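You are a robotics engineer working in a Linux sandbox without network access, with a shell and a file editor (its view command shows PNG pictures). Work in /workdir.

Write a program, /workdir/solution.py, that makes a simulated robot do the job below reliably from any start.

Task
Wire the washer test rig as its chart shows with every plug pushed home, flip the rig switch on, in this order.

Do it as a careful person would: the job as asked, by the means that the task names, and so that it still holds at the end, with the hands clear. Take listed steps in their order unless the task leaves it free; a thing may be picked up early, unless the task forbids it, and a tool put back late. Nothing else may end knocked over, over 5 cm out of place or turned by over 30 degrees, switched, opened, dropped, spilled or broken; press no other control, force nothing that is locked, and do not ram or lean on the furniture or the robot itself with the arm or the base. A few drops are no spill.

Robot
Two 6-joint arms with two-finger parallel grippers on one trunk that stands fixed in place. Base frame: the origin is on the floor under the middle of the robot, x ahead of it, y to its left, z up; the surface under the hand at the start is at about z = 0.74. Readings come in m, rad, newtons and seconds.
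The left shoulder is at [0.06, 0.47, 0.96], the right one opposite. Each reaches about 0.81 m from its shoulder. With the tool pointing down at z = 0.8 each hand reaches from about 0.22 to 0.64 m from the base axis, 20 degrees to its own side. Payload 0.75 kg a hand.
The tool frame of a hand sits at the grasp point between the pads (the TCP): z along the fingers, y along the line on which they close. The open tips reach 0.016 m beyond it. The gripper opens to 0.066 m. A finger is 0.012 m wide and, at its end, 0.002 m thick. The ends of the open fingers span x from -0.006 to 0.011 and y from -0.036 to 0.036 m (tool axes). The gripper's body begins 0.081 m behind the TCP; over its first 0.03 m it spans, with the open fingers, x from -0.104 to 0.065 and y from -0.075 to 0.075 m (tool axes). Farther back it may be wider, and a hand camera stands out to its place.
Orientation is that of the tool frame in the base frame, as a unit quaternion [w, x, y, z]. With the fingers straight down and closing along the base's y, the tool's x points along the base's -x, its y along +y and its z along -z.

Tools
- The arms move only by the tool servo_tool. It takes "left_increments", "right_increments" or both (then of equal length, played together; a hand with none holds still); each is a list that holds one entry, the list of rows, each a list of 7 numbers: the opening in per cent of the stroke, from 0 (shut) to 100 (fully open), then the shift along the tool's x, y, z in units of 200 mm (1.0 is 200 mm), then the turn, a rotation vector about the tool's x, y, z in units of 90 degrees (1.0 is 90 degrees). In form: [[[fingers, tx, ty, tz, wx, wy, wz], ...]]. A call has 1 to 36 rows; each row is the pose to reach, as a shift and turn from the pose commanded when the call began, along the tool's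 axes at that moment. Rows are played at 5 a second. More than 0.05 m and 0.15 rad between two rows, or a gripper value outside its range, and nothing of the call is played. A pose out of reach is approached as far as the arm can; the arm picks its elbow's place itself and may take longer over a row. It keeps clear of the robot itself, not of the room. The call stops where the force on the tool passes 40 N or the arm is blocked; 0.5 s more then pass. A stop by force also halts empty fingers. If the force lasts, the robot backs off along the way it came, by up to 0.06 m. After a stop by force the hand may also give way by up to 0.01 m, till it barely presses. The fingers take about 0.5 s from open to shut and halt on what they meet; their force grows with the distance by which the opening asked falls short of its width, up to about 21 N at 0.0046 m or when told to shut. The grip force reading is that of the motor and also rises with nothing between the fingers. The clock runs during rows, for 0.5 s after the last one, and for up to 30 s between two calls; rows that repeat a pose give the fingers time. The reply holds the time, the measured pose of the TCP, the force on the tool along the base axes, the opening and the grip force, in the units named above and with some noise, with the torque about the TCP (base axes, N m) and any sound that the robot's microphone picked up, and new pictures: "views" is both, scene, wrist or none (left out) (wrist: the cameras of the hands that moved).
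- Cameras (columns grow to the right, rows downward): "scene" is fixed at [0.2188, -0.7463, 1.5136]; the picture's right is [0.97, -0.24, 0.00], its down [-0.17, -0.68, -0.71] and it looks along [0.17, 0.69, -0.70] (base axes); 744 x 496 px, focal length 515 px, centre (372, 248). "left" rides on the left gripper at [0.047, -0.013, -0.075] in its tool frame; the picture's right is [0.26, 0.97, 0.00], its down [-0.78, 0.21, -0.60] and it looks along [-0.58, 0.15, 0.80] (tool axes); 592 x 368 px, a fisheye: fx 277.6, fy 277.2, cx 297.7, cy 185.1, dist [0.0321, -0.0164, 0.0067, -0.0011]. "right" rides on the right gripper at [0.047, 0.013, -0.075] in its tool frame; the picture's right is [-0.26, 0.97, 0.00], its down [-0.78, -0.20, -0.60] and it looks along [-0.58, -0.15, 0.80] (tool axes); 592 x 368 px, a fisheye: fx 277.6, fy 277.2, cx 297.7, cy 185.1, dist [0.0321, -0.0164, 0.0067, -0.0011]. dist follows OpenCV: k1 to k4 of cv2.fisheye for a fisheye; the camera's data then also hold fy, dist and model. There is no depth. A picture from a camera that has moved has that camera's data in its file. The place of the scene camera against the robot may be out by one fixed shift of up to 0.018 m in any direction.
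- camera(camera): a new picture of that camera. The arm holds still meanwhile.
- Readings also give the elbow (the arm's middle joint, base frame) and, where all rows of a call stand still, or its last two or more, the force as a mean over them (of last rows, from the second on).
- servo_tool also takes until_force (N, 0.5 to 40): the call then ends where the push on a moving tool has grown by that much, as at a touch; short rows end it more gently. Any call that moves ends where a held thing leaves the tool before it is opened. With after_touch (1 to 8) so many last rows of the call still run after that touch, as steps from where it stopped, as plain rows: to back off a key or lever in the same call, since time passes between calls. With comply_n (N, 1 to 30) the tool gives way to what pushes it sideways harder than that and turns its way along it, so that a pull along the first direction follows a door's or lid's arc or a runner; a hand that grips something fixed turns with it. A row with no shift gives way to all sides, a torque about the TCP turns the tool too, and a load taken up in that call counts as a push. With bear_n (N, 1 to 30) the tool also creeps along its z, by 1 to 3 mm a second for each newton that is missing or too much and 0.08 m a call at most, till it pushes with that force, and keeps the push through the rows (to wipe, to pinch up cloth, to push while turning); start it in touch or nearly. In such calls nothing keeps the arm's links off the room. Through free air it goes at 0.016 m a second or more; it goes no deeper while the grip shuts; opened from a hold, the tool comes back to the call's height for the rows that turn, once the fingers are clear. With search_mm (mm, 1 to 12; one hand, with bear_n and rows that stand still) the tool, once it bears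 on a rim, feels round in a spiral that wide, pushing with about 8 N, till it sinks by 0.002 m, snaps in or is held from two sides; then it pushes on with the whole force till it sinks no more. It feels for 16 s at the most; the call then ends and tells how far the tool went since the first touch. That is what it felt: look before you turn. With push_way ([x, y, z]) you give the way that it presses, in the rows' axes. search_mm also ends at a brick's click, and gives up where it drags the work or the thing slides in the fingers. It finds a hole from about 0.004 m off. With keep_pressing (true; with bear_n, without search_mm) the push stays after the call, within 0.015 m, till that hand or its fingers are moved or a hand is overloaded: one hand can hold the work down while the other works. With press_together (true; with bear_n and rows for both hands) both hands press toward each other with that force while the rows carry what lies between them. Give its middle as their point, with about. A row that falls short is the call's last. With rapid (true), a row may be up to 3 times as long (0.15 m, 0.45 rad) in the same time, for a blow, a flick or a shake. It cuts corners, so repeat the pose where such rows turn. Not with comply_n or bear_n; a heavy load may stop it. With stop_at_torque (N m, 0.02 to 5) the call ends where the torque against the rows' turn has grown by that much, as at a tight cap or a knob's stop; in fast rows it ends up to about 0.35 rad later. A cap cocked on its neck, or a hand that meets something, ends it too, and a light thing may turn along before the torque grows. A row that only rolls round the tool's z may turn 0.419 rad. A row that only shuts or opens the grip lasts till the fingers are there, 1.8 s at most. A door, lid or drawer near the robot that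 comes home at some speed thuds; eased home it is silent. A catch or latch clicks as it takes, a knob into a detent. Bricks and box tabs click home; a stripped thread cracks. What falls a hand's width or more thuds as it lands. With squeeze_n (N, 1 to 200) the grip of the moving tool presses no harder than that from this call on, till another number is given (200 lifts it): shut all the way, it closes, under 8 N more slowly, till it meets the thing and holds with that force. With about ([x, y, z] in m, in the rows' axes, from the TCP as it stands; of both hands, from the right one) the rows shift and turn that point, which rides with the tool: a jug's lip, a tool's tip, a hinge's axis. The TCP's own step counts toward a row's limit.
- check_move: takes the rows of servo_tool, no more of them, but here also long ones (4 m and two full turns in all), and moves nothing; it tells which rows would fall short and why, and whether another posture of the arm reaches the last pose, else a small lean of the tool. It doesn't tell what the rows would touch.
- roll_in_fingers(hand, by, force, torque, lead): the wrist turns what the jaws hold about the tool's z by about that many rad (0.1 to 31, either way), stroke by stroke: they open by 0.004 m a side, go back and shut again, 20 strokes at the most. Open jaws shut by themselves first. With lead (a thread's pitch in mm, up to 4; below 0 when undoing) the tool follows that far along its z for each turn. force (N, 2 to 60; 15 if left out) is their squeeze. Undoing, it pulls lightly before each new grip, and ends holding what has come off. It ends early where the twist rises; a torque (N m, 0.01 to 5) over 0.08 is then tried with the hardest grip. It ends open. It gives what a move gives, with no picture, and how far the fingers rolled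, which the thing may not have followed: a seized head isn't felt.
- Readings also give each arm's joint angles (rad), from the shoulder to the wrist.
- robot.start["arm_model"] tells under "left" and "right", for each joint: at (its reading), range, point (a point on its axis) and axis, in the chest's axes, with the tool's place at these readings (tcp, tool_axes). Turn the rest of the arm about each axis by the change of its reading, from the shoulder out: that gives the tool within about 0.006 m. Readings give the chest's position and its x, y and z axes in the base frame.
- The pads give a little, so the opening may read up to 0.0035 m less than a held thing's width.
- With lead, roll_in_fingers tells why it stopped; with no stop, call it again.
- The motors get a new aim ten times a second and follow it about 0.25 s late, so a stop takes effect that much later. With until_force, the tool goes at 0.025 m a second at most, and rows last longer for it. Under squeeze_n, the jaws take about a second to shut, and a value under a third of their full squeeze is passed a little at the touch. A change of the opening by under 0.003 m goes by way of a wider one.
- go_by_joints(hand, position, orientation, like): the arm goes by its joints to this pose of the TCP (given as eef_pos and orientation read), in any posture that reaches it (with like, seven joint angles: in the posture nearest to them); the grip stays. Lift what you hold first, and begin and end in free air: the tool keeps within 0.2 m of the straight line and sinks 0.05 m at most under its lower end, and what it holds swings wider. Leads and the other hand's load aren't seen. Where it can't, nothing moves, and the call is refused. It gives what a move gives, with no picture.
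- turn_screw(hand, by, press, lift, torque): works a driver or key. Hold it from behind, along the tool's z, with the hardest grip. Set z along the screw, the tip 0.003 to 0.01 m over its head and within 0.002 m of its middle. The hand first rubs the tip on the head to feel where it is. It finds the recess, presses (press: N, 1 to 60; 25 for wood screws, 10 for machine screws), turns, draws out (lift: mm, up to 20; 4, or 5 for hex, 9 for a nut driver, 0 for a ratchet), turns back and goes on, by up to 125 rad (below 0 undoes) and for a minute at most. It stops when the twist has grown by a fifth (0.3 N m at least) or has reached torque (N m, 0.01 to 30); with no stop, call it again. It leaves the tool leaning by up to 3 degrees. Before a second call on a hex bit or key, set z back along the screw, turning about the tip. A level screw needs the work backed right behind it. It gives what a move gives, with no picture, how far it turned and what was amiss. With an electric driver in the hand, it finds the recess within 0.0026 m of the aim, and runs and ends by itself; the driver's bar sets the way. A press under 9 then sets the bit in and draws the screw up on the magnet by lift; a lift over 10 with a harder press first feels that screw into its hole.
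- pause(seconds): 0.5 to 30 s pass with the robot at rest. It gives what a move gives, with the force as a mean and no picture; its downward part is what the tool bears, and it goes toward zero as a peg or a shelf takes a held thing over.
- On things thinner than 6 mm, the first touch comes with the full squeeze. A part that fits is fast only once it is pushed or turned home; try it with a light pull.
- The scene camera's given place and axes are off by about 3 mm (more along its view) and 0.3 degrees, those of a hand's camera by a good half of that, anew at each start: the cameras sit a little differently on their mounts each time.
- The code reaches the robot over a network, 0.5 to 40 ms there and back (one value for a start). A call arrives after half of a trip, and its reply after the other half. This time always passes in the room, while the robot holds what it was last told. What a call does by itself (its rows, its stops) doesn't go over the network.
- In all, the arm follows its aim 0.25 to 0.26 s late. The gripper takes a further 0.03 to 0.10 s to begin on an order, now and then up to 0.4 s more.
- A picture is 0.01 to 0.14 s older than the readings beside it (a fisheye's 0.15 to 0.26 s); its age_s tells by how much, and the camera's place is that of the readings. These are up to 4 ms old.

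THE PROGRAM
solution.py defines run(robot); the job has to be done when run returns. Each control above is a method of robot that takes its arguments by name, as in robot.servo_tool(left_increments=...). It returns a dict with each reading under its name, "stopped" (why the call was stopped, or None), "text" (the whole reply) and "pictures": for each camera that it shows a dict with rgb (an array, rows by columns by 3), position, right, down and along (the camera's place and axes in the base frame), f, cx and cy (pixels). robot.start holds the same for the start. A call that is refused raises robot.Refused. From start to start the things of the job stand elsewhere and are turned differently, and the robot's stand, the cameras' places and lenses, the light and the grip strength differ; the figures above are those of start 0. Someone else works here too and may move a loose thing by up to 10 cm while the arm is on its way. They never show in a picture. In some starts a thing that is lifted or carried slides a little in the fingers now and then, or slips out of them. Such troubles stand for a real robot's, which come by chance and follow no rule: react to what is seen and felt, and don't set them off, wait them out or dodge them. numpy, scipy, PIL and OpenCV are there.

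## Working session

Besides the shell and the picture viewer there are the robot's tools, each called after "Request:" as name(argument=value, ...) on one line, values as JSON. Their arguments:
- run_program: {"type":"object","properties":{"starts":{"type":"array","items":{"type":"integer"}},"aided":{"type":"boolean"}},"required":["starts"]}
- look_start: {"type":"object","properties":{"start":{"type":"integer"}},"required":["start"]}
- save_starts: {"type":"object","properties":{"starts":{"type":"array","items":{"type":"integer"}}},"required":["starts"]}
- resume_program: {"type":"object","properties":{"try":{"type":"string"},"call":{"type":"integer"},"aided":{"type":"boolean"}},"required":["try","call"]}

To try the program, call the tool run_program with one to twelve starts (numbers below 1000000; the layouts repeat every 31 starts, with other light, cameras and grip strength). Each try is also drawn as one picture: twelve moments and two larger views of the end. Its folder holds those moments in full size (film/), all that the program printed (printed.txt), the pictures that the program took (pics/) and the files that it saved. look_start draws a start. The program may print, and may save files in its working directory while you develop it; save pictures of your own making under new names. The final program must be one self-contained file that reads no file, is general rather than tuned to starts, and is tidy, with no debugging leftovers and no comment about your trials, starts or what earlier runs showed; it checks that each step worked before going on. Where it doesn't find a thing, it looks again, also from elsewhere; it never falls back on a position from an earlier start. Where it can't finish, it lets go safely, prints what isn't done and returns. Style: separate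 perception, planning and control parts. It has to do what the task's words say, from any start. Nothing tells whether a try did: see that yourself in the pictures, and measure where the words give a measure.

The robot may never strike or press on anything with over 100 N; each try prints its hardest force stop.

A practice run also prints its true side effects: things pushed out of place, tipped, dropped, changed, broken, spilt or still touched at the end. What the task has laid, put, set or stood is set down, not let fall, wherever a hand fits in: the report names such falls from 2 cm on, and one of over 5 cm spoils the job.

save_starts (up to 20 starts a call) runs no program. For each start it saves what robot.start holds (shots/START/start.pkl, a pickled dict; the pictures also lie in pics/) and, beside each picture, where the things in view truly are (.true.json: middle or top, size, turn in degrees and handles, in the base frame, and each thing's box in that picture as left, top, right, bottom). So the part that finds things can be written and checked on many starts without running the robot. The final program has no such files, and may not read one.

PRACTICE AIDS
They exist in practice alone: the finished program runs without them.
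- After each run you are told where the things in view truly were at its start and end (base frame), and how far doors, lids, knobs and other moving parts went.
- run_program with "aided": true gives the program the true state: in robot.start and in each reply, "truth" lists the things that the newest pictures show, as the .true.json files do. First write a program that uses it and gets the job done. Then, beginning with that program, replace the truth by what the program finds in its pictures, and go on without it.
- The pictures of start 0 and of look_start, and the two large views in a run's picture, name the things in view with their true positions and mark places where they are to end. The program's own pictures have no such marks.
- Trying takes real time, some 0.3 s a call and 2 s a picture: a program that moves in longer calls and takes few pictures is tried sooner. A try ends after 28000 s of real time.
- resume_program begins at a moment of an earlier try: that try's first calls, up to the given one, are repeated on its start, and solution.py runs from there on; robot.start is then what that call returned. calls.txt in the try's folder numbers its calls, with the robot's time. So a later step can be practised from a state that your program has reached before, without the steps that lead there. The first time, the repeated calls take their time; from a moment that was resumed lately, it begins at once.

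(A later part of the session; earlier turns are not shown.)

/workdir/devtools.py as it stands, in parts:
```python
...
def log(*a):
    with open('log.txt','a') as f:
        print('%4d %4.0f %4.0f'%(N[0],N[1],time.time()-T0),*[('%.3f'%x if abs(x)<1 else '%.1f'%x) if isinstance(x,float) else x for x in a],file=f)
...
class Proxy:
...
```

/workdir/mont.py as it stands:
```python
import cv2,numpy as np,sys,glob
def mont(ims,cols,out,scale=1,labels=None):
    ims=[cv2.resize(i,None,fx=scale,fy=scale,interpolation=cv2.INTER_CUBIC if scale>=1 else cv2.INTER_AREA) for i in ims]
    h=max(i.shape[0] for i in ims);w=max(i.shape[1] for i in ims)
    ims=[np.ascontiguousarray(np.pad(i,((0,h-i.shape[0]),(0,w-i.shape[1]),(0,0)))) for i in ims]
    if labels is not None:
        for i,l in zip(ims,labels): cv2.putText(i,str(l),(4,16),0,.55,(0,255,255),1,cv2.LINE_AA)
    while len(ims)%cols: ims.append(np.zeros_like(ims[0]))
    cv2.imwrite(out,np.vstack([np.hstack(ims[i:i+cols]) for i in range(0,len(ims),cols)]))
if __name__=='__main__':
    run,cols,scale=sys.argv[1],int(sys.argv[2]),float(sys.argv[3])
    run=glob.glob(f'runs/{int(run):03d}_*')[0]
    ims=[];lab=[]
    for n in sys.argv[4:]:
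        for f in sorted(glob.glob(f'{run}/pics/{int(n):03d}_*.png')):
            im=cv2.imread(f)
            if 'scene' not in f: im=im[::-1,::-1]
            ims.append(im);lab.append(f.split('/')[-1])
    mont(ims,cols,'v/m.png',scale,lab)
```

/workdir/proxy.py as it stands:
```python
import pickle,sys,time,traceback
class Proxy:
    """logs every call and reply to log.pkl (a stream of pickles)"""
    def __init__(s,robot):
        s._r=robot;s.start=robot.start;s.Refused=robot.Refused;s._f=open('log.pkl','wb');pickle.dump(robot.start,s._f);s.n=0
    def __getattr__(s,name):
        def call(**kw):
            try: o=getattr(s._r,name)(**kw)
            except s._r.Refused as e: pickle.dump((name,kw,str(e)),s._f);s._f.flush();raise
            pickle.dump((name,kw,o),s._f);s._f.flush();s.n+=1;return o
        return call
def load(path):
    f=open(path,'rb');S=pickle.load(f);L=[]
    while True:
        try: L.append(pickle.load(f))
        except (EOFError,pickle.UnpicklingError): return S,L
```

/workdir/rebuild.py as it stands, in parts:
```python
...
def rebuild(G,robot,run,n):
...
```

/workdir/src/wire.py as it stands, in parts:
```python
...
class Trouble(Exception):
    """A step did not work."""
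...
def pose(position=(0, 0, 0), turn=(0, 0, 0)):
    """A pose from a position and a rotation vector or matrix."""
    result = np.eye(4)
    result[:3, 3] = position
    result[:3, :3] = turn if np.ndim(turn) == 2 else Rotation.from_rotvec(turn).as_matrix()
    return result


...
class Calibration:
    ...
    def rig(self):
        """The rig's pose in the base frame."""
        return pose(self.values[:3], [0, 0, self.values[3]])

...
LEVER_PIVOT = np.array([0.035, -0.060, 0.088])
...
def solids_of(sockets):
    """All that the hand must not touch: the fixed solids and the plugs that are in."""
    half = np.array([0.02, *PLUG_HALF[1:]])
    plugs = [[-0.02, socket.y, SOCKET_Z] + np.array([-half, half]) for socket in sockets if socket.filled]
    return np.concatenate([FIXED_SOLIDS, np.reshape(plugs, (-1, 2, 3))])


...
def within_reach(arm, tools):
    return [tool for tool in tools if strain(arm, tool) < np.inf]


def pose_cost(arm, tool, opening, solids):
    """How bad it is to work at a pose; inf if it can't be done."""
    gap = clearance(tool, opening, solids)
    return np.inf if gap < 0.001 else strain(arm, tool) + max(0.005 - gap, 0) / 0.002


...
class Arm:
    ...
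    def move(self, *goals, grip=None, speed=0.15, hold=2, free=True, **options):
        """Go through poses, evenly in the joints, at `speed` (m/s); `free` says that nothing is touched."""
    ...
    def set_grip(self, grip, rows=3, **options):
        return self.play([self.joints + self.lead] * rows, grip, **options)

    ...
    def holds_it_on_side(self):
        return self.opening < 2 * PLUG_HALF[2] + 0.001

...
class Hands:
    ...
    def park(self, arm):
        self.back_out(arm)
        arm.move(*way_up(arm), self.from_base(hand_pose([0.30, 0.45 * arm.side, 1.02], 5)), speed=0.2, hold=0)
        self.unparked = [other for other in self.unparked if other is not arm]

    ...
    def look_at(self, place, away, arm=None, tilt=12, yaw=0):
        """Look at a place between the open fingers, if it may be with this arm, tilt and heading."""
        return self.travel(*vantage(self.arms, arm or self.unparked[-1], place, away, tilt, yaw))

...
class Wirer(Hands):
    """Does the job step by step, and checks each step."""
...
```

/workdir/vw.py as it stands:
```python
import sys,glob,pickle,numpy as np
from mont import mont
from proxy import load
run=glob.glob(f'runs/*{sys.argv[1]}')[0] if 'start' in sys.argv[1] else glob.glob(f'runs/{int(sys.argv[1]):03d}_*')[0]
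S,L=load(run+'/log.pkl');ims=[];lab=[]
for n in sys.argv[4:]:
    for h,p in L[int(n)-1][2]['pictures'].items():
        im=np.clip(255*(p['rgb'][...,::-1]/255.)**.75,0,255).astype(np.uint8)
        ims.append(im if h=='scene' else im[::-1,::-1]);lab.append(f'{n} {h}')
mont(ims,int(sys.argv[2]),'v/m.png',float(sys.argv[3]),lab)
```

```bash
cd /workdir; python3 summ.py 23
```

```text
== runs/023_start112  295  553  644 
  64 RED B | TROUBLE INJECTED at [-39.2  67.8  45.6] 0.000
  64 RED B | TROUBLE the plug slipped out of the fingers
  89 ORANGE HEAT SENSOR | TROUBLE INJECTED at [-107.5 -330.8   55.5] 0.100
  89 ORANGE HEAT SENSOR | TROUBLE the plug slipped out of the fingers
 160 BLUE DRAIN PUMP | TROUBLE INJECTED at [-68.1 394.5  44. ] 0.200
 160 BLUE DRAIN PUMP | TROUBLE the plug slipped out of the fingers
 169 BLUE A | drawn out
 173 BLUE A | TROUBLE INJECTED at [-196.4    0.9   29.8] 0.000
 173 BLUE A | TROUBLE the plug slipped out of the fingers
 176 RED B | plan left 5.2 35 0 -24 [-14.  66.  46.]
 183 RED B | TROUBLE INJECTED at [-68.3  71.7  47.1] 0.300
 183 RED B | TROUBLE the plug slipped out of the fingers
 193 BLUE DRAIN PUMP | TROUBLE INJECTED at [-46.3 394.9  46.2] 0.200
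 193 BLUE DRAIN PUMP | TROUBLE the plug slipped out of the fingers
 218 BLUE A | drawn out
 252 BLUE DRAIN PUMP | TROUBLE INJECTED at [-50.  393.2  28.6] 0.000
 252 BLUE DRAIN PUMP | TROUBLE the plug slipped out of the fingers
 264 BLUE DRAIN PUMP | TROUBLE INJECTED at [-39.2 392.6  46.3] 0.100
 264 BLUE DRAIN PUMP | TROUBLE the plug slipped out of the fingers
 284 BLUE DRAIN PUMP | inspect D 0.821 [ -2.1   0.5   0.4 -25.7 -10.7  -6.3]
 286 BLUE DRAIN PUMP | inspect E 0.953 [ -1.9  -0.3   0.9 -30.   -4.9  -2.4]
  max push 31 near 34 snaps 12
== runs/023_start113  337  619  747 
  25 RED B | TROUBLE INJECTED at [-99.6  71.5  54.9] 0.200
  25 RED B | TROUBLE the plug slipped out of the fingers
  32 GREEN D | stroke [-157.7  105.9   19. ] [-174.1   98.7   19. ] [ 1.8 -1.8 -0. ] [ 5.9 -6.3 -4.5]
  33 GREEN D | seen [-159.6  100.4    8.1] -18.7 fit 0.776 up 0.999 marks 8
  39 GREEN D | TROUBLE INJECTED at [-159.8   99.    47.8] 0.000
  39 GREEN D | TROUBLE the plug slipped out of the fingers
  49 GREEN INLET VALVE | TROUBLE INJECTED at [-99.2 365.   49.3] 0.000
  49 GREEN INLET VALVE | TROUBLE the plug slipped out of the fingers
  56 GREEN D | stroke [-164.9  100.2   19.9] [-172.3   93.6   19.9] [ 0.6  1.2 -0.4] [-4.3  6.2  4.4]
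  90 BLUE A | stroke [-71.8  15.8  18.6] [-81.   19.8  18.6] [ 1.9 -0.7  0.5] [  9.  -11.4  -4.6]
 108 RED DOOR LOCK | stroke [-101.4  137.5   19.2] [-110.7  133.9   19.2] [ 1.8 -0.8  0.4] [ 8.6 -4.7 -4.6]
 115 RED DOOR LOCK | TROUBLE INJECTED at [-101.6  186.6   57.4] 0.000
 115 RED DOOR LOCK | TROUBLE the plug slipped out of the fingers
 137 RED B | stroke [-121.8   40.1   19.2] [-109.    41.    19.2] [-1.7 -1.4 -0.8] [-7.4  8.6  2.6]
 141 RED B | drawn out
 145 RED B | TROUBLE INJECTED at [-82.6  61.   48.7] 0.000
 145 RED B | TROUBLE the plug slipped out of the fingers
 200 YELLOW F | stroke [-135.3 -174.5   19.1] [-144.2 -169.8   19.1] [1.3 1.6 3.3] [ 3.7  4.3 -4.8]
 207 YELLOW F | TROUBLE INJECTED at [-106.8 -120.    54.6] 0.000
 207 YELLOW F | TROUBLE the plug slipped out of the fingers
 229 YELLOW LEVEL SWITCH | stroke [ -71.9 -320.1   19.2] [ -72.7 -310.1   19.2] [ 1.  -0.2  0.5] [-6.1 -4.8  2.3]
 249 PURPLE MOTOR | TROUBLE INJECTED at [ -40.  -394.8   45.4] 0.000
 249 PURPLE MOTOR | TROUBLE the plug slipped out of the fingers
 264 YELLOW F | TROUBLE INJECTED at [-83.8 -84.5  31.1] 0.000
 264 YELLOW F | TROUBLE the plug slipped out of the fingers
 309 RED B | held 0.874 [ -1.1   0.1   1.   -0.2 142.2   2.2] marks 7
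 324 RED B | inspect E 0.956 [ -3.1  -0.5   1.3 -15.8 -22.1 -12.8]
 324 RED B | inspect F 0.927 [ -2.9   0.5   1.7  35.  -16.1  14.5]
  max push 32 near 44 snaps 12
== runs/023_start114  243  434  548 
  39 PURPLE C | TROUBLE INJECTED at [-41.4  22.2  44.6] 0.100
  39 PURPLE C | TROUBLE the plug slipped out of the fingers
  98 GREEN D | plan left 4.6 45 0.004 0 [-14. -22.  46.]
 102 GREEN D | stroke [-86.5  82.2  20.3] [-89.2  91.8  20.3] [ 0.5 -4.2 -0.6] [ 4.2 -8.8 -5.4]
 133 RED B | stroke [-104.5   91.7   19.4] [-110.   107.3   19.4] [ 0.1 -1.2  1.5] [ 5.  -9.3 -6. ]
 154 RED DOOR LOCK | TROUBLE INJECTED at [-43.9 194.   44.4] 0.000
 154 RED DOOR LOCK | TROUBLE the plug slipped out of the fingers
 164 BLUE DRAIN PUMP | TROUBLE INJECTED at [-179.3  430.    45.1] 0.200
 164 BLUE DRAIN PUMP | TROUBLE the plug slipped out of the fingers
 188 PURPLE C | drawn out
  max push 33 near 32 snaps 12
== runs/023_start115  306  560  688 
  21 GREEN D | TROUBLE INJECTED at [-135.4   57.4   57.6] 0.100
  21 GREEN D | TROUBLE the plug slipped out of the fingers
  29 BLUE A | stroke [-132.9   30.5   18.4] [-134.8   40.3   18.4] [-0.5 -1.4  0.2] [  6.9 -12.7  -3.7]
  32 BLUE A | down [-3.  -1.9  1.7] [-6.9  9.8  2.9]
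  93 YELLOW LEVEL SWITCH | TROUBLE INJECTED at [ -39.6 -195.5   46.4] 0.100
  93 YELLOW LEVEL SWITCH | TROUBLE the plug slipped out of the fingers
 106 ORANGE HEAT SENSOR | TROUBLE INJECTED at [-101.8 -371.    54.7] 0.100
 106 ORANGE HEAT SENSOR | TROUBLE the plug slipped out of the fingers
 146 ORANGE HEAT SENSOR | stroke [-100.9 -372.1   18.7] [-104.  -381.6   18.7] [ 0.6  0.1 -1.2] [ 6.4  2.4 -4.2]
 149 ORANGE HEAT SENSOR | down [2.6 2.  1.6] [-5.  -1.5  4. ]
 176 GREEN D | stroke [-135.7   59.2   18.6] [-138.2   68.8   18.6] [ 0.3  0.9 -0.2] [ -5.7 -12.    2.6]
 199 RED B | TROUBLE INJECTED at [-107.4  113.4   55.6] 0.000
 199 RED B | TROUBLE the plug slipped out of the fingers
 211 RED B | TROUBLE INJECTED at [-103.7   92.8   54.3] 0.000
 211 RED B | TROUBLE the plug slipped out of the fingers
 235 RED B | held 0.767 [   1.5    0.1   -2.4   -5.  -360.     9.4] marks 6
 240 RED B | TROUBLE the RED plug didn't go into B
 246 RED B | stroke [-102.2   83.3   20.2] [-104.7   93.    20.2] [ 0.1 -0.5 -0.6] [ 6.6 -8.9 -4.6]
 264 RED DOOR LOCK | stroke [-83.9 273.2  19.5] [-86.4 282.9  19.5] [-0.8 -2.1 -0.2] [ 7.1 -5.9 -4.8]
 271 RED DOOR LOCK | TROUBLE INJECTED at [-97.3 194.8  56.5] 0.000
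 271 RED DOOR LOCK | TROUBLE the plug slipped out of the fingers
 293 RED DOOR LOCK | inspect B 0.970 [ -2.1  -1.2   1.  -11.4  -6.1  13.2]
 293 RED DOOR LOCK | inspect C 0.929 [ -2.2  -0.3   1.5 -41.2  14.   -9.4]
  max push 28 near 36 snaps 12
```

```bash
cd /workdir; cat > inject2.py <<'E'


# ---- dev harness: drop plugs turned
_carry = Wirer.carry
_rng = [None]
def _faulty_carry(self, arm, path, grasp, **options):
    if _rng[0] is None:
        _rng[0] = np.random.default_rng(int(abs(self.calibration.rig[0, 3]) * 1e7))
    rng = _rng[0]
    if len(path) > 2 and rng.random() < 0.3 and not arm.holds_it_on_side():
        ways = within_reach(arm, [way @ grasp for way in path])
        start = path[1].copy()
        start[0, 3] = min(start[0, 3], -0.11)
        for _ in range(40):
            roll = rng.choice([-1, 1]) * np.radians(rng.uniform(60, 80))
            yaw = np.radians(rng.uniform(-60, 60))
            mid = pose(start[:3, 3]) @ pose(turn=[0, 0, yaw]) @ pose(turn=[roll, 0, 0]) @ grasp
            half = pose(start[:3, 3]) @ pose(turn=[0, 0, yaw / 2]) @ pose(turn=[roll / 2, 0, 0]) @ grasp
            if all(pose_cost(arm, t, 0.03, solids_of(self.sockets)) < 5 for t in (mid, half, pose([0, 0, -0.012]) @ mid)):
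                arm.move(ways[0], start @ grasp, half, mid, pose([0, 0, -0.012]) @ mid, speed=0.1, hold=0)
                arm.set_grip(0.04, 3)
                arm.move(mid @ pose([0, 0, -0.03]), pose([0, 0, 0.04]) @ half)
                log("TROUBLE INJECTED at", start[:3, 3] * 1000, np.degrees([roll, yaw]))
                raise Trouble("injected")
    return _carry(self, arm, path, grasp, **options)
Wirer.carry = _faulty_carry
E
cat src/wire.py inject2.py > solution.py; python3 -c "import solution"
```

```text
(no output)
```

Request:
run_program(starts=[116,117,118,119], aided=true)

```text
start 116: the program ran to its end; ended at 545 s after 287 calls; force stops 0; side effects: none; picture: runs/024_start116/film.png
truly, at the start (base frame, m): blue lead middle [0.341, 0.353, 0.743]; blue plug middle [0.465, 0.151, 0.748], turned -91.0 degrees; blue plug middle [0.473, 0.551, 0.748], turned -91.0 degrees; green lead middle [0.346, 0.344, 0.743]; green plug middle [0.434, 0.192, 0.748], turned -94.0 degrees; green plug middle [0.455, 0.481, 0.748], turned -94.0 degrees; red lead middle [0.385, 0.347, 0.743]; red plug middle [0.428, 0.242, 0.748], turned -105.0 degrees; red plug middle [0.474, 0.416, 0.748], turned -105.0 degrees; yellow lead middle [0.323, -0.129, 0.743]; yellow plug middle [0.39, -0.037, 0.748], turned -88.0 degrees; yellow plug middle [0.396, -0.217, 0.748], turned -88.0 degrees; orange lead middle [0.372, -0.139, 0.743]; orange plug middle [0.463, 0.011, 0.748], turned -87.0 degrees; orange plug middle [0.478, -0.278, 0.748], turned -87.0 degrees; purple lead middle [0.293, -0.143, 0.742]
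truly, at the end (base frame, m): blue lead middle [0.38, 0.35, 0.754]; blue plug middle [0.526, 0.21, 0.786], turned -90.0 degrees; blue plug middle [0.526, 0.495, 0.786], turned -91.0 degrees; green lead middle [0.435, 0.236, 0.769]; green plug middle [0.526, 0.078, 0.786], turned -90.0 degrees; green plug middle [0.525, 0.394, 0.785], turned -88.0 degrees; red lead middle [0.448, 0.221, 0.771]; red plug middle [0.526, 0.167, 0.786], turned -92.0 degrees; red plug middle [0.526, 0.295, 0.786], turned -90.0 degrees; yellow lead middle [0.448, -0.044, 0.766]; yellow plug middle [0.526, -0.01, 0.786], turned -89.0 degrees; yellow plug middle [0.525, -0.095, 0.786], turned -90.0 degrees; orange lead middle [0.417, -0.078, 0.76]; orange plug middle [0.526, 0.034, 0.786], turned -90.0 degrees; orange plug middle [0.526, -0.195, 0.786], turned -90.0 degrees; purple lead middle [0.407, -0.098, 0.752]
truly, parts that move: rig switch turns from 0 (shut) to 50 (open) degrees: -0 at the start, -0 to -0 on the way, -0 at the end
Setback: injected.
Setback: injected.
Setback: injected.
Setback: injected.
Done: every plug is home and the rig is switched on.

start 117: the program ran to its end; ended at 508 s after 256 calls; force stops 0; side effects: none; picture: runs/024_start117/film.png
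truly, at the start (base frame, m): blue lead middle [0.277, 0.183, 0.743]; blue plug middle [0.384, -0.029, 0.748], turned -96.0 degrees; blue plug middle [0.426, 0.369, 0.748], turned -96.0 degrees; green lead middle [0.268, 0.132, 0.744]; green plug middle [0.407, 0.024, 0.748], turned -72.0 degrees; green plug middle [0.317, 0.301, 0.748], turned -72.0 degrees; red lead middle [0.332, 0.247, 0.743]; red plug middle [0.365, 0.141, 0.748], turned -111.0 degrees; red plug middle [0.428, 0.309, 0.748], turned -111.0 degrees; yellow lead middle [0.314, -0.307, 0.743]; yellow plug middle [0.357, -0.201, 0.748], turned -74.0 degrees; yellow plug middle [0.405, -0.375, 0.748], turned -74.0 degrees; orange lead middle [0.293, -0.275, 0.743]; orange plug middle [0.414, -0.148, 0.748], turned -99.0 degrees; orange plug middle [0.368, -0.434, 0.748], turned -99.0 degrees; purple lead middle [0.258, -0.276, 0.743]
truly, at the end (base frame, m): blue lead middle [0.33, 0.187, 0.754]; blue plug middle [0.476, 0.06, 0.786], turned -90.0 degrees; blue plug middle [0.475, 0.345, 0.786], turned -90.0 degrees; green lead middle [0.388, 0.087, 0.762]; green plug middle [0.476, -0.072, 0.786], turned -90.0 degrees; green plug middle [0.476, 0.245, 0.786], turned -90.0 degrees; red lead middle [0.399, 0.076, 0.774]; red plug middle [0.476, 0.016, 0.786], turned -90.0 degrees; red plug middle [0.476, 0.145, 0.786], turned -90.0 degrees; yellow lead middle [0.396, -0.202, 0.77]; yellow plug middle [0.476, -0.16, 0.786], turned -90.0 degrees; yellow plug middle [0.476, -0.245, 0.786], turned -90.0 degrees; orange lead middle [0.368, -0.229, 0.76]; orange plug middle [0.475, -0.116, 0.786], turned -90.0 degrees; orange plug middle [0.476, -0.345, 0.786], turned -90.0 degrees; purple lead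 middle [0.349, -0.235, 0.753]
Setback: injected.
Setback: injected.
Setback: the YELLOW plug isn't where it was.
Done: every plug is home and the rig is switched on.

start 118: the program ran to its end; ended at 803 s after 368 calls; force stops 0; side effects: none; picture: runs/024_start118/film.png
truly, at the start (base frame, m): blue lead middle [0.284, 0.178, 0.743]; blue plug middle [0.417, -0.018, 0.748], turned -88.0 degrees; blue plug middle [0.406, 0.382, 0.748], turned -88.0 degrees; green lead middle [0.235, 0.147, 0.744]; green plug middle [0.338, 0.005, 0.748], turned -88.0 degrees; green plug middle [0.329, 0.295, 0.748], turned -88.0 degrees; red lead middle [0.335, 0.124, 0.743]; red plug middle [0.422, 0.051, 0.748], turned -77.0 degrees; red plug middle [0.383, 0.227, 0.748], turned -77.0 degrees; yellow lead middle [0.331, -0.291, 0.743]; yellow plug middle [0.379, -0.188, 0.748], turned -77.0 degrees; yellow plug middle [0.418, -0.364, 0.748], turned -77.0 degrees; orange lead middle [0.259, -0.29, 0.744]; orange plug middle [0.352, -0.141, 0.748], turned -87.0 degrees; orange plug middle [0.363, -0.431, 0.748], turned -88.0 degrees; purple lead middle [0.292, -0.306, 0.743]
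truly, at the end (base frame, m): blue lead middle [0.338, 0.186, 0.754]; blue plug middle [0.476, 0.06, 0.786], turned -90.0 degrees; blue plug middle [0.476, 0.345, 0.786], turned -90.0 degrees; green lead middle [0.383, 0.092, 0.762]; green plug middle [0.476, -0.072, 0.785], turned -90.0 degrees; green plug middle [0.476, 0.245, 0.786], turned -90.0 degrees; red lead middle [0.4, 0.073, 0.768]; red plug middle [0.476, 0.017, 0.786], turned -92.0 degrees; red plug middle [0.476, 0.145, 0.786], turned -90.0 degrees; yellow lead middle [0.399, -0.203, 0.764]; yellow plug middle [0.476, -0.16, 0.786], turned -90.0 degrees; yellow plug middle [0.476, -0.245, 0.786], turned -90.0 degrees; orange lead middle [0.39, -0.186, 0.766]; orange plug middle [0.476, -0.344, 0.786], turned -92.0 degrees; orange plug middle [0.476, -0.116, 0.786], turned -90.0 degrees; purple lead middle [0.356, -0.243, 0.754]
Setback: injected.
Setback: injected.
Setback: injected.
Setback: injected.
Setback: the GREEN plug isn't where it was.
Setback: injected.
Setback: injected.
Setback: injected.
Setback: injected.
Setback: injected.
Setback: injected.
Setback: the GREEN plug isn't where it was.
Setback: injected.
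Done: every plug is home and the rig is switched on.

start 119: the program ran to its end; ended at 548 s after 271 calls; force stops 0; side effects: none; picture: runs/024_start119/film.png
truly, at the start (base frame, m): blue lead middle [0.322, 0.326, 0.743]; blue plug middle [0.465, 0.138, 0.748], turned -85.0 degrees; blue plug middle [0.431, 0.537, 0.748], turned -85.0 degrees; green lead middle [0.293, 0.324, 0.744]; green plug middle [0.388, 0.166, 0.748], turned -98.0 degrees; green plug middle [0.395, 0.456, 0.748], turned -97.0 degrees; red lead middle [0.37, 0.383, 0.743]; red plug middle [0.395, 0.286, 0.748], turned -116.0 degrees; red plug middle [0.475, 0.449, 0.748], turned -116.0 degrees; yellow lead middle [0.361, -0.118, 0.745]; yellow plug middle [0.443, -0.048, 0.748], turned -107.0 degrees; yellow plug middle [0.414, -0.221, 0.748], turned -104.0 degrees; orange lead middle [0.355, -0.149, 0.745]; orange plug middle [0.441, 0.006, 0.748], turned -82.0 degrees; orange plug middle [0.462, -0.281, 0.748], turned -81.0 degrees; purple lead middle [0.347, -0.128, 0.743]
truly, at the end (base frame, m): blue lead middle [0.414, 0.372, 0.757]; blue plug middle [0.525, 0.21, 0.786], turned -90.0 degrees; blue plug middle [0.526, 0.495, 0.786], turned -90.0 degrees; green lead middle [0.433, 0.239, 0.766]; green plug middle [0.526, 0.078, 0.786], turned -90.0 degrees; green plug middle [0.526, 0.395, 0.786], turned -89.0 degrees; red lead middle [0.452, 0.21, 0.774]; red plug middle [0.526, 0.166, 0.786], turned -90.0 degrees; red plug middle [0.526, 0.295, 0.786], turned -90.0 degrees; yellow lead middle [0.451, -0.045, 0.766]; yellow plug middle [0.525, -0.01, 0.786], turned -90.0 degrees; yellow plug middle [0.526, -0.095, 0.786], turned -90.0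 degrees; orange lead middle [0.432, -0.086, 0.765]; orange plug middle [0.526, 0.034, 0.786], turned -90.0 degrees; orange plug middle [0.525, -0.195, 0.786], turned -90.0 degrees; purple lead middle [0.418, -0.076, 0.754]
Setback: injected.
Setback: the fingers didn't get hold of the GREEN plug.
Setback: the GREEN plug didn't go into D.
Setback: injected.
Setback: injected.
Done: every plug is home and the rig is switched on.
```

```bash
cd /workdir; python3 summ.py 24 | grep -v "stroke" | head -80; cat > an37.py <<'E'
import sys,glob
from proxy import load
for d in sorted(glob.glob('runs/024_*')+glob.glob('runs/023_*')):
    S,L=load(d+'/log.pkl');print('==',d,len(L))
    names=set()
    for i,o in enumerate([S]+[l[2] for l in L]):
        t=o.get('truth')
        if not t: continue
        items=t if isinstance(t,list) else sum([v if isinstance(v,list) else [v] for v in t.values()],[])
        for x in items:
            s=str(x)
            if 'switch' in s.lower(): print(i,s[:330])
E
python3 an37.py | cut -c1-360 | head -60
```

```text
== runs/024_start116  286  540  679 
  39 YELLOW LEVEL SWITCH | TROUBLE INJECTED at [-137.1 -306.7   56. ] [-62.5  48.9]
  39 YELLOW LEVEL SWITCH | TROUBLE injected
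 161 RED DOOR LOCK | TROUBLE INJECTED at [-110.   277.2   56. ] [ 63.5 -32.3]
 161 RED DOOR LOCK | TROUBLE injected
 198 YELLOW LEVEL SWITCH | TROUBLE INJECTED at [-110.  -296.6   56. ] [-69.7  29.9]
 198 YELLOW LEVEL SWITCH | TROUBLE injected
 211 PURPLE MOTOR | feed [ 0.6 -0.1 -5.5] [-24.1  -6.5   9.9]
 212 PURPLE MOTOR | feed [ 1.9  0.8 -5.3] [-26.3  -5.3  10.3]
 213 PURPLE MOTOR | held 0.758 [   0.    -0.4   -0.     3.1 -154.4   -2.6] marks 1
 217 PURPLE MOTOR | feed [ 1.7  1.3 -3.7] [-22.7  -4.4   9.7]
 249 ORANGE HEAT SENSOR | TROUBLE INJECTED at [-110.  -375.5   56. ] [65.9 -8.1]
 249 ORANGE HEAT SENSOR | TROUBLE injected
  max push 33 near 40 snaps 12
== runs/024_start117  255  504  598 
   4  | chart 0 0 0.000
  67 ORANGE E | TROUBLE INJECTED at [-110.   -96.8   56. ] [-61.4  13.8]
  67 ORANGE E | TROUBLE injected
 138 ORANGE E | TROUBLE INJECTED at [-112.  -109.5   56. ] [-70.4  23.6]
 138 ORANGE E | TROUBLE injected
 149 ORANGE E | down [-0.3  2.7  4. ] [-2.9 -1.8  5.8]
 175 YELLOW F | TROUBLE the YELLOW plug isn't where it was
  max push 31 near 31 snaps 12
== runs/024_start118  367  800  976 
  36 BLUE DRAIN PUMP | TROUBLE INJECTED at [-110.   432.6   56. ] [71.3 -1.7]
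  36 BLUE DRAIN PUMP | TROUBLE injected
  45 RED DOOR LOCK | TROUBLE INJECTED at [-110.   272.4   56. ] [ 64.2 -11.9]
  45 RED DOOR LOCK | TROUBLE injected
  83 ORANGE E | TROUBLE INJECTED at [-136.2  -87.4   56. ] [64.3 39.2]
  83 ORANGE E | TROUBLE injected
  91 YELLOW F | drawn out
  95 YELLOW F | TROUBLE INJECTED at [-138.8 -142.2   56. ] [-67.5  -9.3]
  95 YELLOW F | TROUBLE injected
 104 GREEN D | TROUBLE the GREEN plug isn't where it was
 120 GREEN D | TROUBLE INJECTED at [-124.5  104.3   56. ] [63.5 26.7]
 120 GREEN D | TROUBLE injected
 143 YELLOW F | drawn out
 163 YELLOW LEVEL SWITCH | held 0.813 [   0.5   -0.3   -0.3   -1.1 -159.6   16.2] marks 7
 208 GREEN INLET VALVE | TROUBLE INJECTED at [-168.7  356.    56. ] [63.  31.3]
 208 GREEN INLET VALVE | TROUBLE injected
 217 RED DOOR LOCK | TROUBLE INJECTED at [-111.1  273.7   56. ] [ 62.5 -53.3]
 217 RED DOOR LOCK | TROUBLE injected
 227 GREEN INLET VALVE | TROUBLE INJECTED at [-173.3  368.5   56. ] [ 70.5 -44.3]
 227 GREEN INLET VALVE | TROUBLE injected
 243 GREEN D | TEXT the right wrist leant on something, up to 7 N
 245 GREEN D | TROUBLE INJECTED at [-133.2  117.1   56. ] [ 65.1 -54.9]
 245 GREEN D | TROUBLE injected
 271 GREEN INLET VALVE | TROUBLE INJECTED at [-172.8  320.3   56. ] [63.  -1.1]
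 271 GREEN INLET VALVE | TROUBLE injected
 305 GREEN D | TROUBLE the GREEN plug isn't where it was
 316 RED DOOR LOCK | TROUBLE INJECTED at [-110.   224.2   56. ] [ 65.8 -10.8]
 316 RED DOOR LOCK | TROUBLE injected
  max push 30 near 38 snaps 12
== runs/024_start119  270  544  690 
  49 ORANGE E | TROUBLE INJECTED at [-110.   -94.5   56. ] [ 60.6 -53.7]
  49 ORANGE E | TROUBLE injected
  59 GREEN D | seen [-124.4  108.3    7.8] 2.0 fit 0.679 up 1.000 marks 5
  61 GREEN D | down [ 1.7 -6.4 13. ] [-15.6   7.7  23.9]
  63 GREEN D | TROUBLE the fingers didn't get hold of the GREEN plug
  70 GREEN D | held 0.725 [  -1.7   -0.1   -1.6   -6.6 -154.4    1.4] marks 7
  75 GREEN D | TROUBLE the GREEN plug didn't go into D
 101 YELLOW F | TROUBLE INJECTED at [-110.  -141.1   56. ] [-67.8  31.1]
 101 YELLOW F | TROUBLE injected
 121 YELLOW F | seated F 0.936 [-2.7  0.1  1.1 15.2  0.9 11. ]
 157 PURPLE MOTOR | TROUBLE INJECTED at [-110.  -424.1   56. ] [60.9 -3. ]
 157 PURPLE MOTOR | TROUBLE injected
 256 BLUE DRAIN PUMP | inspect A 0.817 [-1.9 -0.1  0.7 20.2  6.1  3.6]
 258 BLUE DRAIN PUMP | inspect F 0.950 [-2.   0.   1.  21.4 -2.8  8.4]
  max push 33 near 35 snaps 12
== runs/023_start112 296
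== runs/023_start113 338
== runs/023_start114 244
== runs/023_start115 307
== runs/024_start116 287
251 {'name': 'rig switch', 'centre': [0.57, 0.04, 0.835], 'handles': [[0.568, 0.04, 0.84]], 'moves': 'turns', 'axis': [0.0, 1.0, 0.0], 'pivot': [0.574, 0.04, 0.826], 'now': -0.0, 'shut_open': [0.0, 50.0]}
252 {'name': 'rig switch', 'centre': [0.57, 0.04, 0.835], 'handles': [[0.568, 0.04, 0.84]], 'moves': 'turns', 'axis': [0.0, 1.0, 0.0], 'pivot': [0.574, 0.04, 0.826], 'now': -0.0, 'shut_open': [0.0, 50.0]}
254 {'name': 'rig switch', 'centre': [0.57, 0.04, 0.835], 'handles': [[0.568, 0.04, 0.84]], 'moves': 'turns', 'axis': [0.0, 1.0, 0.0], 'pivot': [0.574, 0.04, 0.826], 'now': -0.0, 'shut_open': [0.0, 50.0]}
255 {'name': 'rig switch', 'centre': [0.57, 0.04, 0.835], 'handles': [[0.568, 0.04, 0.84]], 'moves': 'turns', 'axis': [0.0, 1.0, 0.0], 'pivot': [0.574, 0.04, 0.826], 'now': -0.0, 'shut_open': [0.0, 50.0]}
256 {'name': 'rig switch', 'centre': [0.57, 0.04, 0.835], 'handles': [[0.568, 0.04, 0.84]], 'moves': 'turns', 'axis': [0.0, 1.0, 0.0], 'pivot': [0.574, 0.04, 0.826], 'now': -0.0, 'shut_open': [0.0, 50.0]}
257 {'name': 'rig switch', 'centre': [0.57, 0.04, 0.835], 'handles': [[0.568, 0.04, 0.84]], 'moves': 'turns', 'axis': [0.0, 1.0, 0.0], 'pivot': [0.574, 0.04, 0.826], 'now': -0.0, 'shut_open': [0.0, 50.0]}
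258 {'name': 'rig switch', 'centre': [0.57, 0.04, 0.835], 'handles': [[0.568, 0.04, 0.84]], 'moves': 'turns', 'axis': [0.0, 1.0, 0.0], 'pivot': [0.574, 0.04, 0.826], 'now': -0.0, 'shut_open': [0.0, 50.0]}
259 {'name': 'rig switch', 'centre': [0.57, 0.04, 0.835], 'handles': [[0.568, 0.04, 0.84]], 'moves': 'turns', 'axis': [0.0, 1.0, 0.0], 'pivot': [0.574, 0.04, 0.826], 'now': -0.0, 'shut_open': [0.0, 50.0]}
260 {'name': 'rig switch', 'centre': [0.57, 0.04, 0.835], 'handles': [[0.568, 0.04, 0.84]], 'moves': 'turns', 'axis': [0.0, 1.0, 0.0], 'pivot': [0.574, 0.04, 0.826], 'now': -0.0, 'shut_open': [0.0, 50.0]}
261 {'name': 'rig switch', 'centre': [0.57, 0.04, 0.835], 'handles': [[0.568, 0.04, 0.84]], 'moves': 'turns', 'axis': [0.0, 1.0, 0.0], 'pivot': [0.574, 0.04, 0.826], 'now': -0.0, 'shut_open': [0.0, 50.0]}
262 {'name': 'rig switch', 'centre': [0.57, 0.04, 0.835], 'handles': [[0.568, 0.04, 0.84]], 'moves': 'turns', 'axis': [0.0, 1.0, 0.0], 'pivot': [0.574, 0.04, 0.826], 'now': -0.0, 'shut_open': [0.0, 50.0]}
263 {'name': 'rig switch', 'centre': [0.57, 0.04, 0.835], 'handles': [[0.568, 0.04, 0.84]], 'moves': 'turns', 'axis': [0.0, 1.0, 0.0], 'pivot': [0.574, 0.04, 0.826], 'now': -0.0, 'shut_open': [0.0, 50.0]}
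264 {'name': 'rig switch', 'centre': [0.57, 0.04, 0.835], 'handles': [[0.568, 0.04, 0.84]], 'moves': 'turns', 'axis': [0.0, 1.0, 0.0], 'pivot': [0.574, 0.04, 0.826], 'now': -0.0, 'shut_open': [0.0, 50.0]}
265 {'name': 'rig switch', 'centre': [0.57, 0.04, 0.835], 'handles': [[0.568, 0.04, 0.84]], 'moves': 'turns', 'axis': [0.0, 1.0, 0.0], 'pivot': [0.574, 0.04, 0.826], 'now': -0.0, 'shut_open': [0.0, 50.0]}
266 {'name': 'rig switch', 'centre': [0.57, 0.04, 0.835], 'handles': [[0.568, 0.04, 0.84]], 'moves': 'turns', 'axis': [0.0, 1.0, 0.0], 'pivot': [0.574, 0.04, 0.826], 'now': -0.0, 'shut_open': [0.0, 50.0]}
267 {'name': 'rig switch', 'centre': [0.57, 0.04, 0.835], 'handles': [[0.568, 0.04, 0.84]], 'moves': 'turns', 'axis': [0.0, 1.0, 0.0], 'pivot': [0.574, 0.04, 0.826], 'now': -0.0, 'shut_open': [0.0, 50.0]}
268 {'name': 'rig switch', 'centre': [0.57, 0.04, 0.835], 'handles': [[0.568, 0.04, 0.84]], 'moves': 'turns', 'axis': [0.0, 1.0, 0.0], 'pivot': [0.574, 0.04, 0.826], 'now': -0.0, 'shut_open': [0.0, 50.0]}
== runs/024_start117 256
== runs/024_start118 368
== runs/024_start119 271
```

```bash
cd /workdir; tail -12 runs/024_start116/log.txt | cut -c1-140; cat src/wire.py > solution.py; cat >> solution.py <<'E'


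def run(robot):
    from rebuild import rebuild
    r = Proxy(robot)
    w, loc = rebuild(globals(), r, "024_start116", 286)
    arm = w.arms[1]
    for away, tilt, yaw in ((0.05, 24, 0), (0.03, 36, 20), (0.02, 24, -20)):
        try:
            w.look_at(LEVER_PIVOT + [0, 0, 0.03], away, arm, tilt, yaw)
        except Trouble as t:
            print(t)
        for a in w.arms:
            print([(x['name'], x.get('now')) for x in a.reply.get('truth', []) if 'switch' in x['name']])
    w.park(w.unparked[-1])
E
```

```text
 274  521  658   inspect A 0.987 [  0.3  -0.5  -0.  -12.3  -2.4   2.7]
 275  523  661   inspect DOOR LOCK 0.843 [ 0.4 -0.5 -0.2  3.8  1.5 -1.1]
 275  523  661   inspect INLET VALVE 0.992 [ -0.6  -0.8  -0.7   0.4 -15.4  33.8]
 276  525  664   inspect DRAIN PUMP 0.971 [-0.3 -0.1 -0.2 10.4 10.8 -6.2]
 277  528  668    switch 0.14285715 245
 279  531  670    near [-0.4  0.1 -2.2]
 281  534  673    near [0.3 0.4 0.5]
 282  535  674    flip [ 24.2 -59.9 100. ] [-12.2  14.6   4.1]
 283  536  675    flip [ 26.9 -59.9 101. ] [-11.3  13.2   2.8]
 284  537  676 TEXT heard: click
 284  537  676    flip [ 32.5 -60.7  98.5] [-11.   13.8  -0.1]
 286  540  679    switch 0.9962121 264
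```

Request:
resume_program(try="024_start116", call=286, aided=true)

```text
start 116: the program ran to its end; ended at 576 s after 2 calls; force stops 0; side effects: none; picture: runs/025_start116/film.png
truly, at the start (base frame, m): blue lead middle [0.341, 0.353, 0.743]; blue plug middle [0.465, 0.151, 0.748], turned -91.0 degrees; blue plug middle [0.473, 0.551, 0.748], turned -91.0 degrees; green lead middle [0.346, 0.344, 0.743]; green plug middle [0.434, 0.192, 0.748], turned -94.0 degrees; green plug middle [0.455, 0.481, 0.748], turned -94.0 degrees; red lead middle [0.385, 0.347, 0.743]; red plug middle [0.428, 0.242, 0.748], turned -105.0 degrees; red plug middle [0.474, 0.416, 0.748], turned -105.0 degrees; yellow lead middle [0.323, -0.129, 0.743]; yellow plug middle [0.39, -0.037, 0.748], turned -88.0 degrees; yellow plug middle [0.396, -0.217, 0.748], turned -88.0 degrees; orange lead middle [0.372, -0.139, 0.743]; orange plug middle [0.463, 0.011, 0.748], turned -87.0 degrees; orange plug middle [0.478, -0.278, 0.748], turned -87.0 degrees; purple lead middle [0.293, -0.143, 0.742]
truly, at the end (base frame, m): blue lead middle [0.38, 0.35, 0.754]; blue plug middle [0.526, 0.21, 0.786], turned -90.0 degrees; blue plug middle [0.526, 0.495, 0.786], turned -91.0 degrees; green lead middle [0.435, 0.236, 0.769]; green plug middle [0.526, 0.078, 0.786], turned -90.0 degrees; green plug middle [0.525, 0.394, 0.785], turned -88.0 degrees; red lead middle [0.448, 0.221, 0.771]; red plug middle [0.526, 0.167, 0.786], turned -92.0 degrees; red plug middle [0.526, 0.295, 0.786], turned -90.0 degrees; yellow lead middle [0.448, -0.044, 0.766]; yellow plug middle [0.526, -0.01, 0.786], turned -89.0 degrees; yellow plug middle [0.525, -0.095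, 0.786], turned -90.0 degrees; orange lead middle [0.417, -0.078, 0.76]; orange plug middle [0.526, 0.034, 0.786], turned -90.0 degrees; orange plug middle [0.526, -0.195, 0.786], turned -90.0 degrees; purple lead middle [0.407, -0.098, 0.752]
Setback: injected.
Setback: injected.
Setback: injected.
Setback: injected.
[]
[]
no hand can look there
[]
[]
no hand can look there
[]
[]
```

```bash
cd /workdir; python3 - <<'E'
from proxy import load
S,L=load('runs/024_start116/log.pkl')
for n in (250,251,252,268,269,277,286):
    o=L[n-1][2];print(n,list(o['pictures']),list(L[n-1][1])[0],[x['name'] for x in o.get('truth',[])])
E
python3 vw.py 024_start116 3 0.8 251 277 286; ls runs/024_start116/pics | tail -5
```

```text
250 [] right_increments ['blue lead', 'blue plug', 'green lead', 'green plug', 'green plug', 'red lead', 'red plug', 'red plug', 'yellow lead', 'yellow plug', 'yellow plug', 'orange lead', 'orange plug', 'purple lead', 'purple plug', 'purple plug']
251 ['left'] left_increments ['blue lead', 'blue plug', 'green lead', 'green plug', 'red lead', 'red plug', 'red plug', 'yellow lead', 'yellow plug', 'yellow plug', 'orange lead', 'orange plug', 'purple lead', 'purple plug', 'purple plug', 'rig switch']
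252 [] left_increments ['blue lead', 'blue plug', 'green lead', 'green plug', 'red lead', 'red plug', 'red plug', 'yellow lead', 'yellow plug', 'yellow plug', 'orange lead', 'orange plug', 'purple lead', 'purple plug', 'purple plug', 'rig switch']
268 [] right_increments ['blue lead', 'blue plug', 'green lead', 'green plug', 'red lead', 'red plug', 'red plug', 'yellow lead', 'yellow plug', 'yellow plug', 'orange lead', 'orange plug', 'purple lead', 'purple plug', 'purple plug', 'rig switch']
269 ['right'] right_increments ['blue lead', 'blue plug', 'green lead', 'green plug', 'red lead', 'red plug', 'red plug', 'yellow lead', 'yellow plug', 'yellow plug', 'orange lead', 'orange plug', 'orange plug', 'purple lead', 'purple plug', 'purple plug']
277 ['left'] left_increments ['blue lead', 'blue plug', 'green lead', 'green plug', 'green plug', 'red lead', 'red plug', 'red plug', 'yellow lead', 'yellow plug', 'yellow plug', 'orange lead', 'orange plug', 'orange plug', 'purple lead', 'purple plug']
286 ['left'] left_increments ['blue lead', 'blue plug', 'green lead', 'green plug', 'green plug', 'red lead', 'red plug', 'red plug', 'yellow lead', 'yellow plug', 'yellow plug', 'orange lead', 'orange plug', 'orange plug', 'purple lead', 'purple plug']
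320_left.png
321_left.json
321_left.png
330_left.json
330_left.png
```

View /workdir/v/m.png

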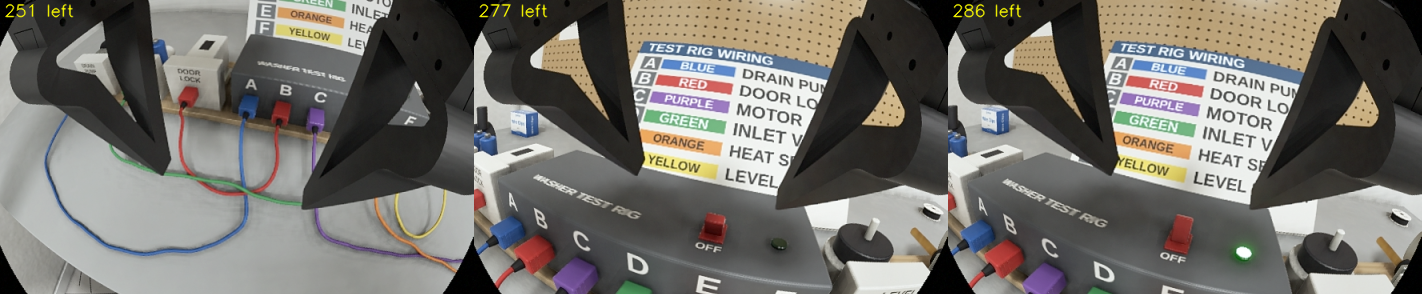

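```bash
cd /workdir; awk '$1>=236 && $1<=245' runs/024_start118/log.txt | cut -c1-150; echo; awk '$1>=54 && $1<=76' runs/024_start119/log.txt | cut -c1-150; python3 vw.py 024_start119 3 0.8 56 57 58 59 60 64 65 66 70 | tail -1
```

```text
 236  506  624    near [-1.3 -0.3  0.3]
 237  508  624   down [ 0.2  0.2 -0.7] [ -5.4 -12.4   2.9]
 238  509  626   shut 19.2
 243  533  671 TEXT the right wrist leant on something, up to 7 N
 245  534  673 TROUBLE INJECTED at [-133.2  117.1   56. ] [ 65.1 -54.9]
 245  534  673 TROUBLE injected

  54  137  149   seen [-123.1   80.9    7.7] -7.5 fit 0.932 up 0.999 marks 14
  54  137  149   plan left 0.050 25 0 0 [-14. -22.  46.]
  55  139  153   seen [-123.2   80.9    8.3] -8.3 fit 0.911 up 0.998 marks 4
  58  144  157   stroke [-126.4   72.3   19.5] [-132.2   90.7   19.5] [0.6 0.1 1. ] [ 6.2 -6.9 -5.6]
  59  146  162   seen [-124.4  108.3    7.8] 2.0 fit 0.679 up 1.000 marks 5
  59  146  162   room [19. 19.]
  60  148  166    near [-1.4 -0.9  1.5]
  61  149  168   down [ 1.7 -6.4 13. ] [-15.6   7.7  23.9]
  61  149  168   shut 32.4
  63  152  172 TROUBLE the fingers didn't get hold of the GREEN plug
  63  152  172 order cost 3.2
  63  152  172 wire GREEN D [-124.4  108.3    7.8] 2.0
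  65  155  175   seen [-119.1  130.     6.8] 9.9 fit 0.967 up 1.000 marks 16
  65  155  175   plan left 0.050 25 0 0 [-14. -22.  46.]
  66  157  178   seen [-119.8  130.     7.5] 8.9 fit 0.941 up 1.000 marks 11
  66  157  178   room [19. 11.]
  67  159  180    near [-1.3  1.6  0.2]
  68  160  181   down [ 0.3 -1.3 -1.2] [-6.2  5.5  4.3]
  69  162  183   shut 18.9
  70  165  192   held 0.725 [  -1.7   -0.1   -1.6   -6.6 -154.4    1.4] marks 7
  75  174  209 TROUBLE the GREEN plug didn't go into D
```

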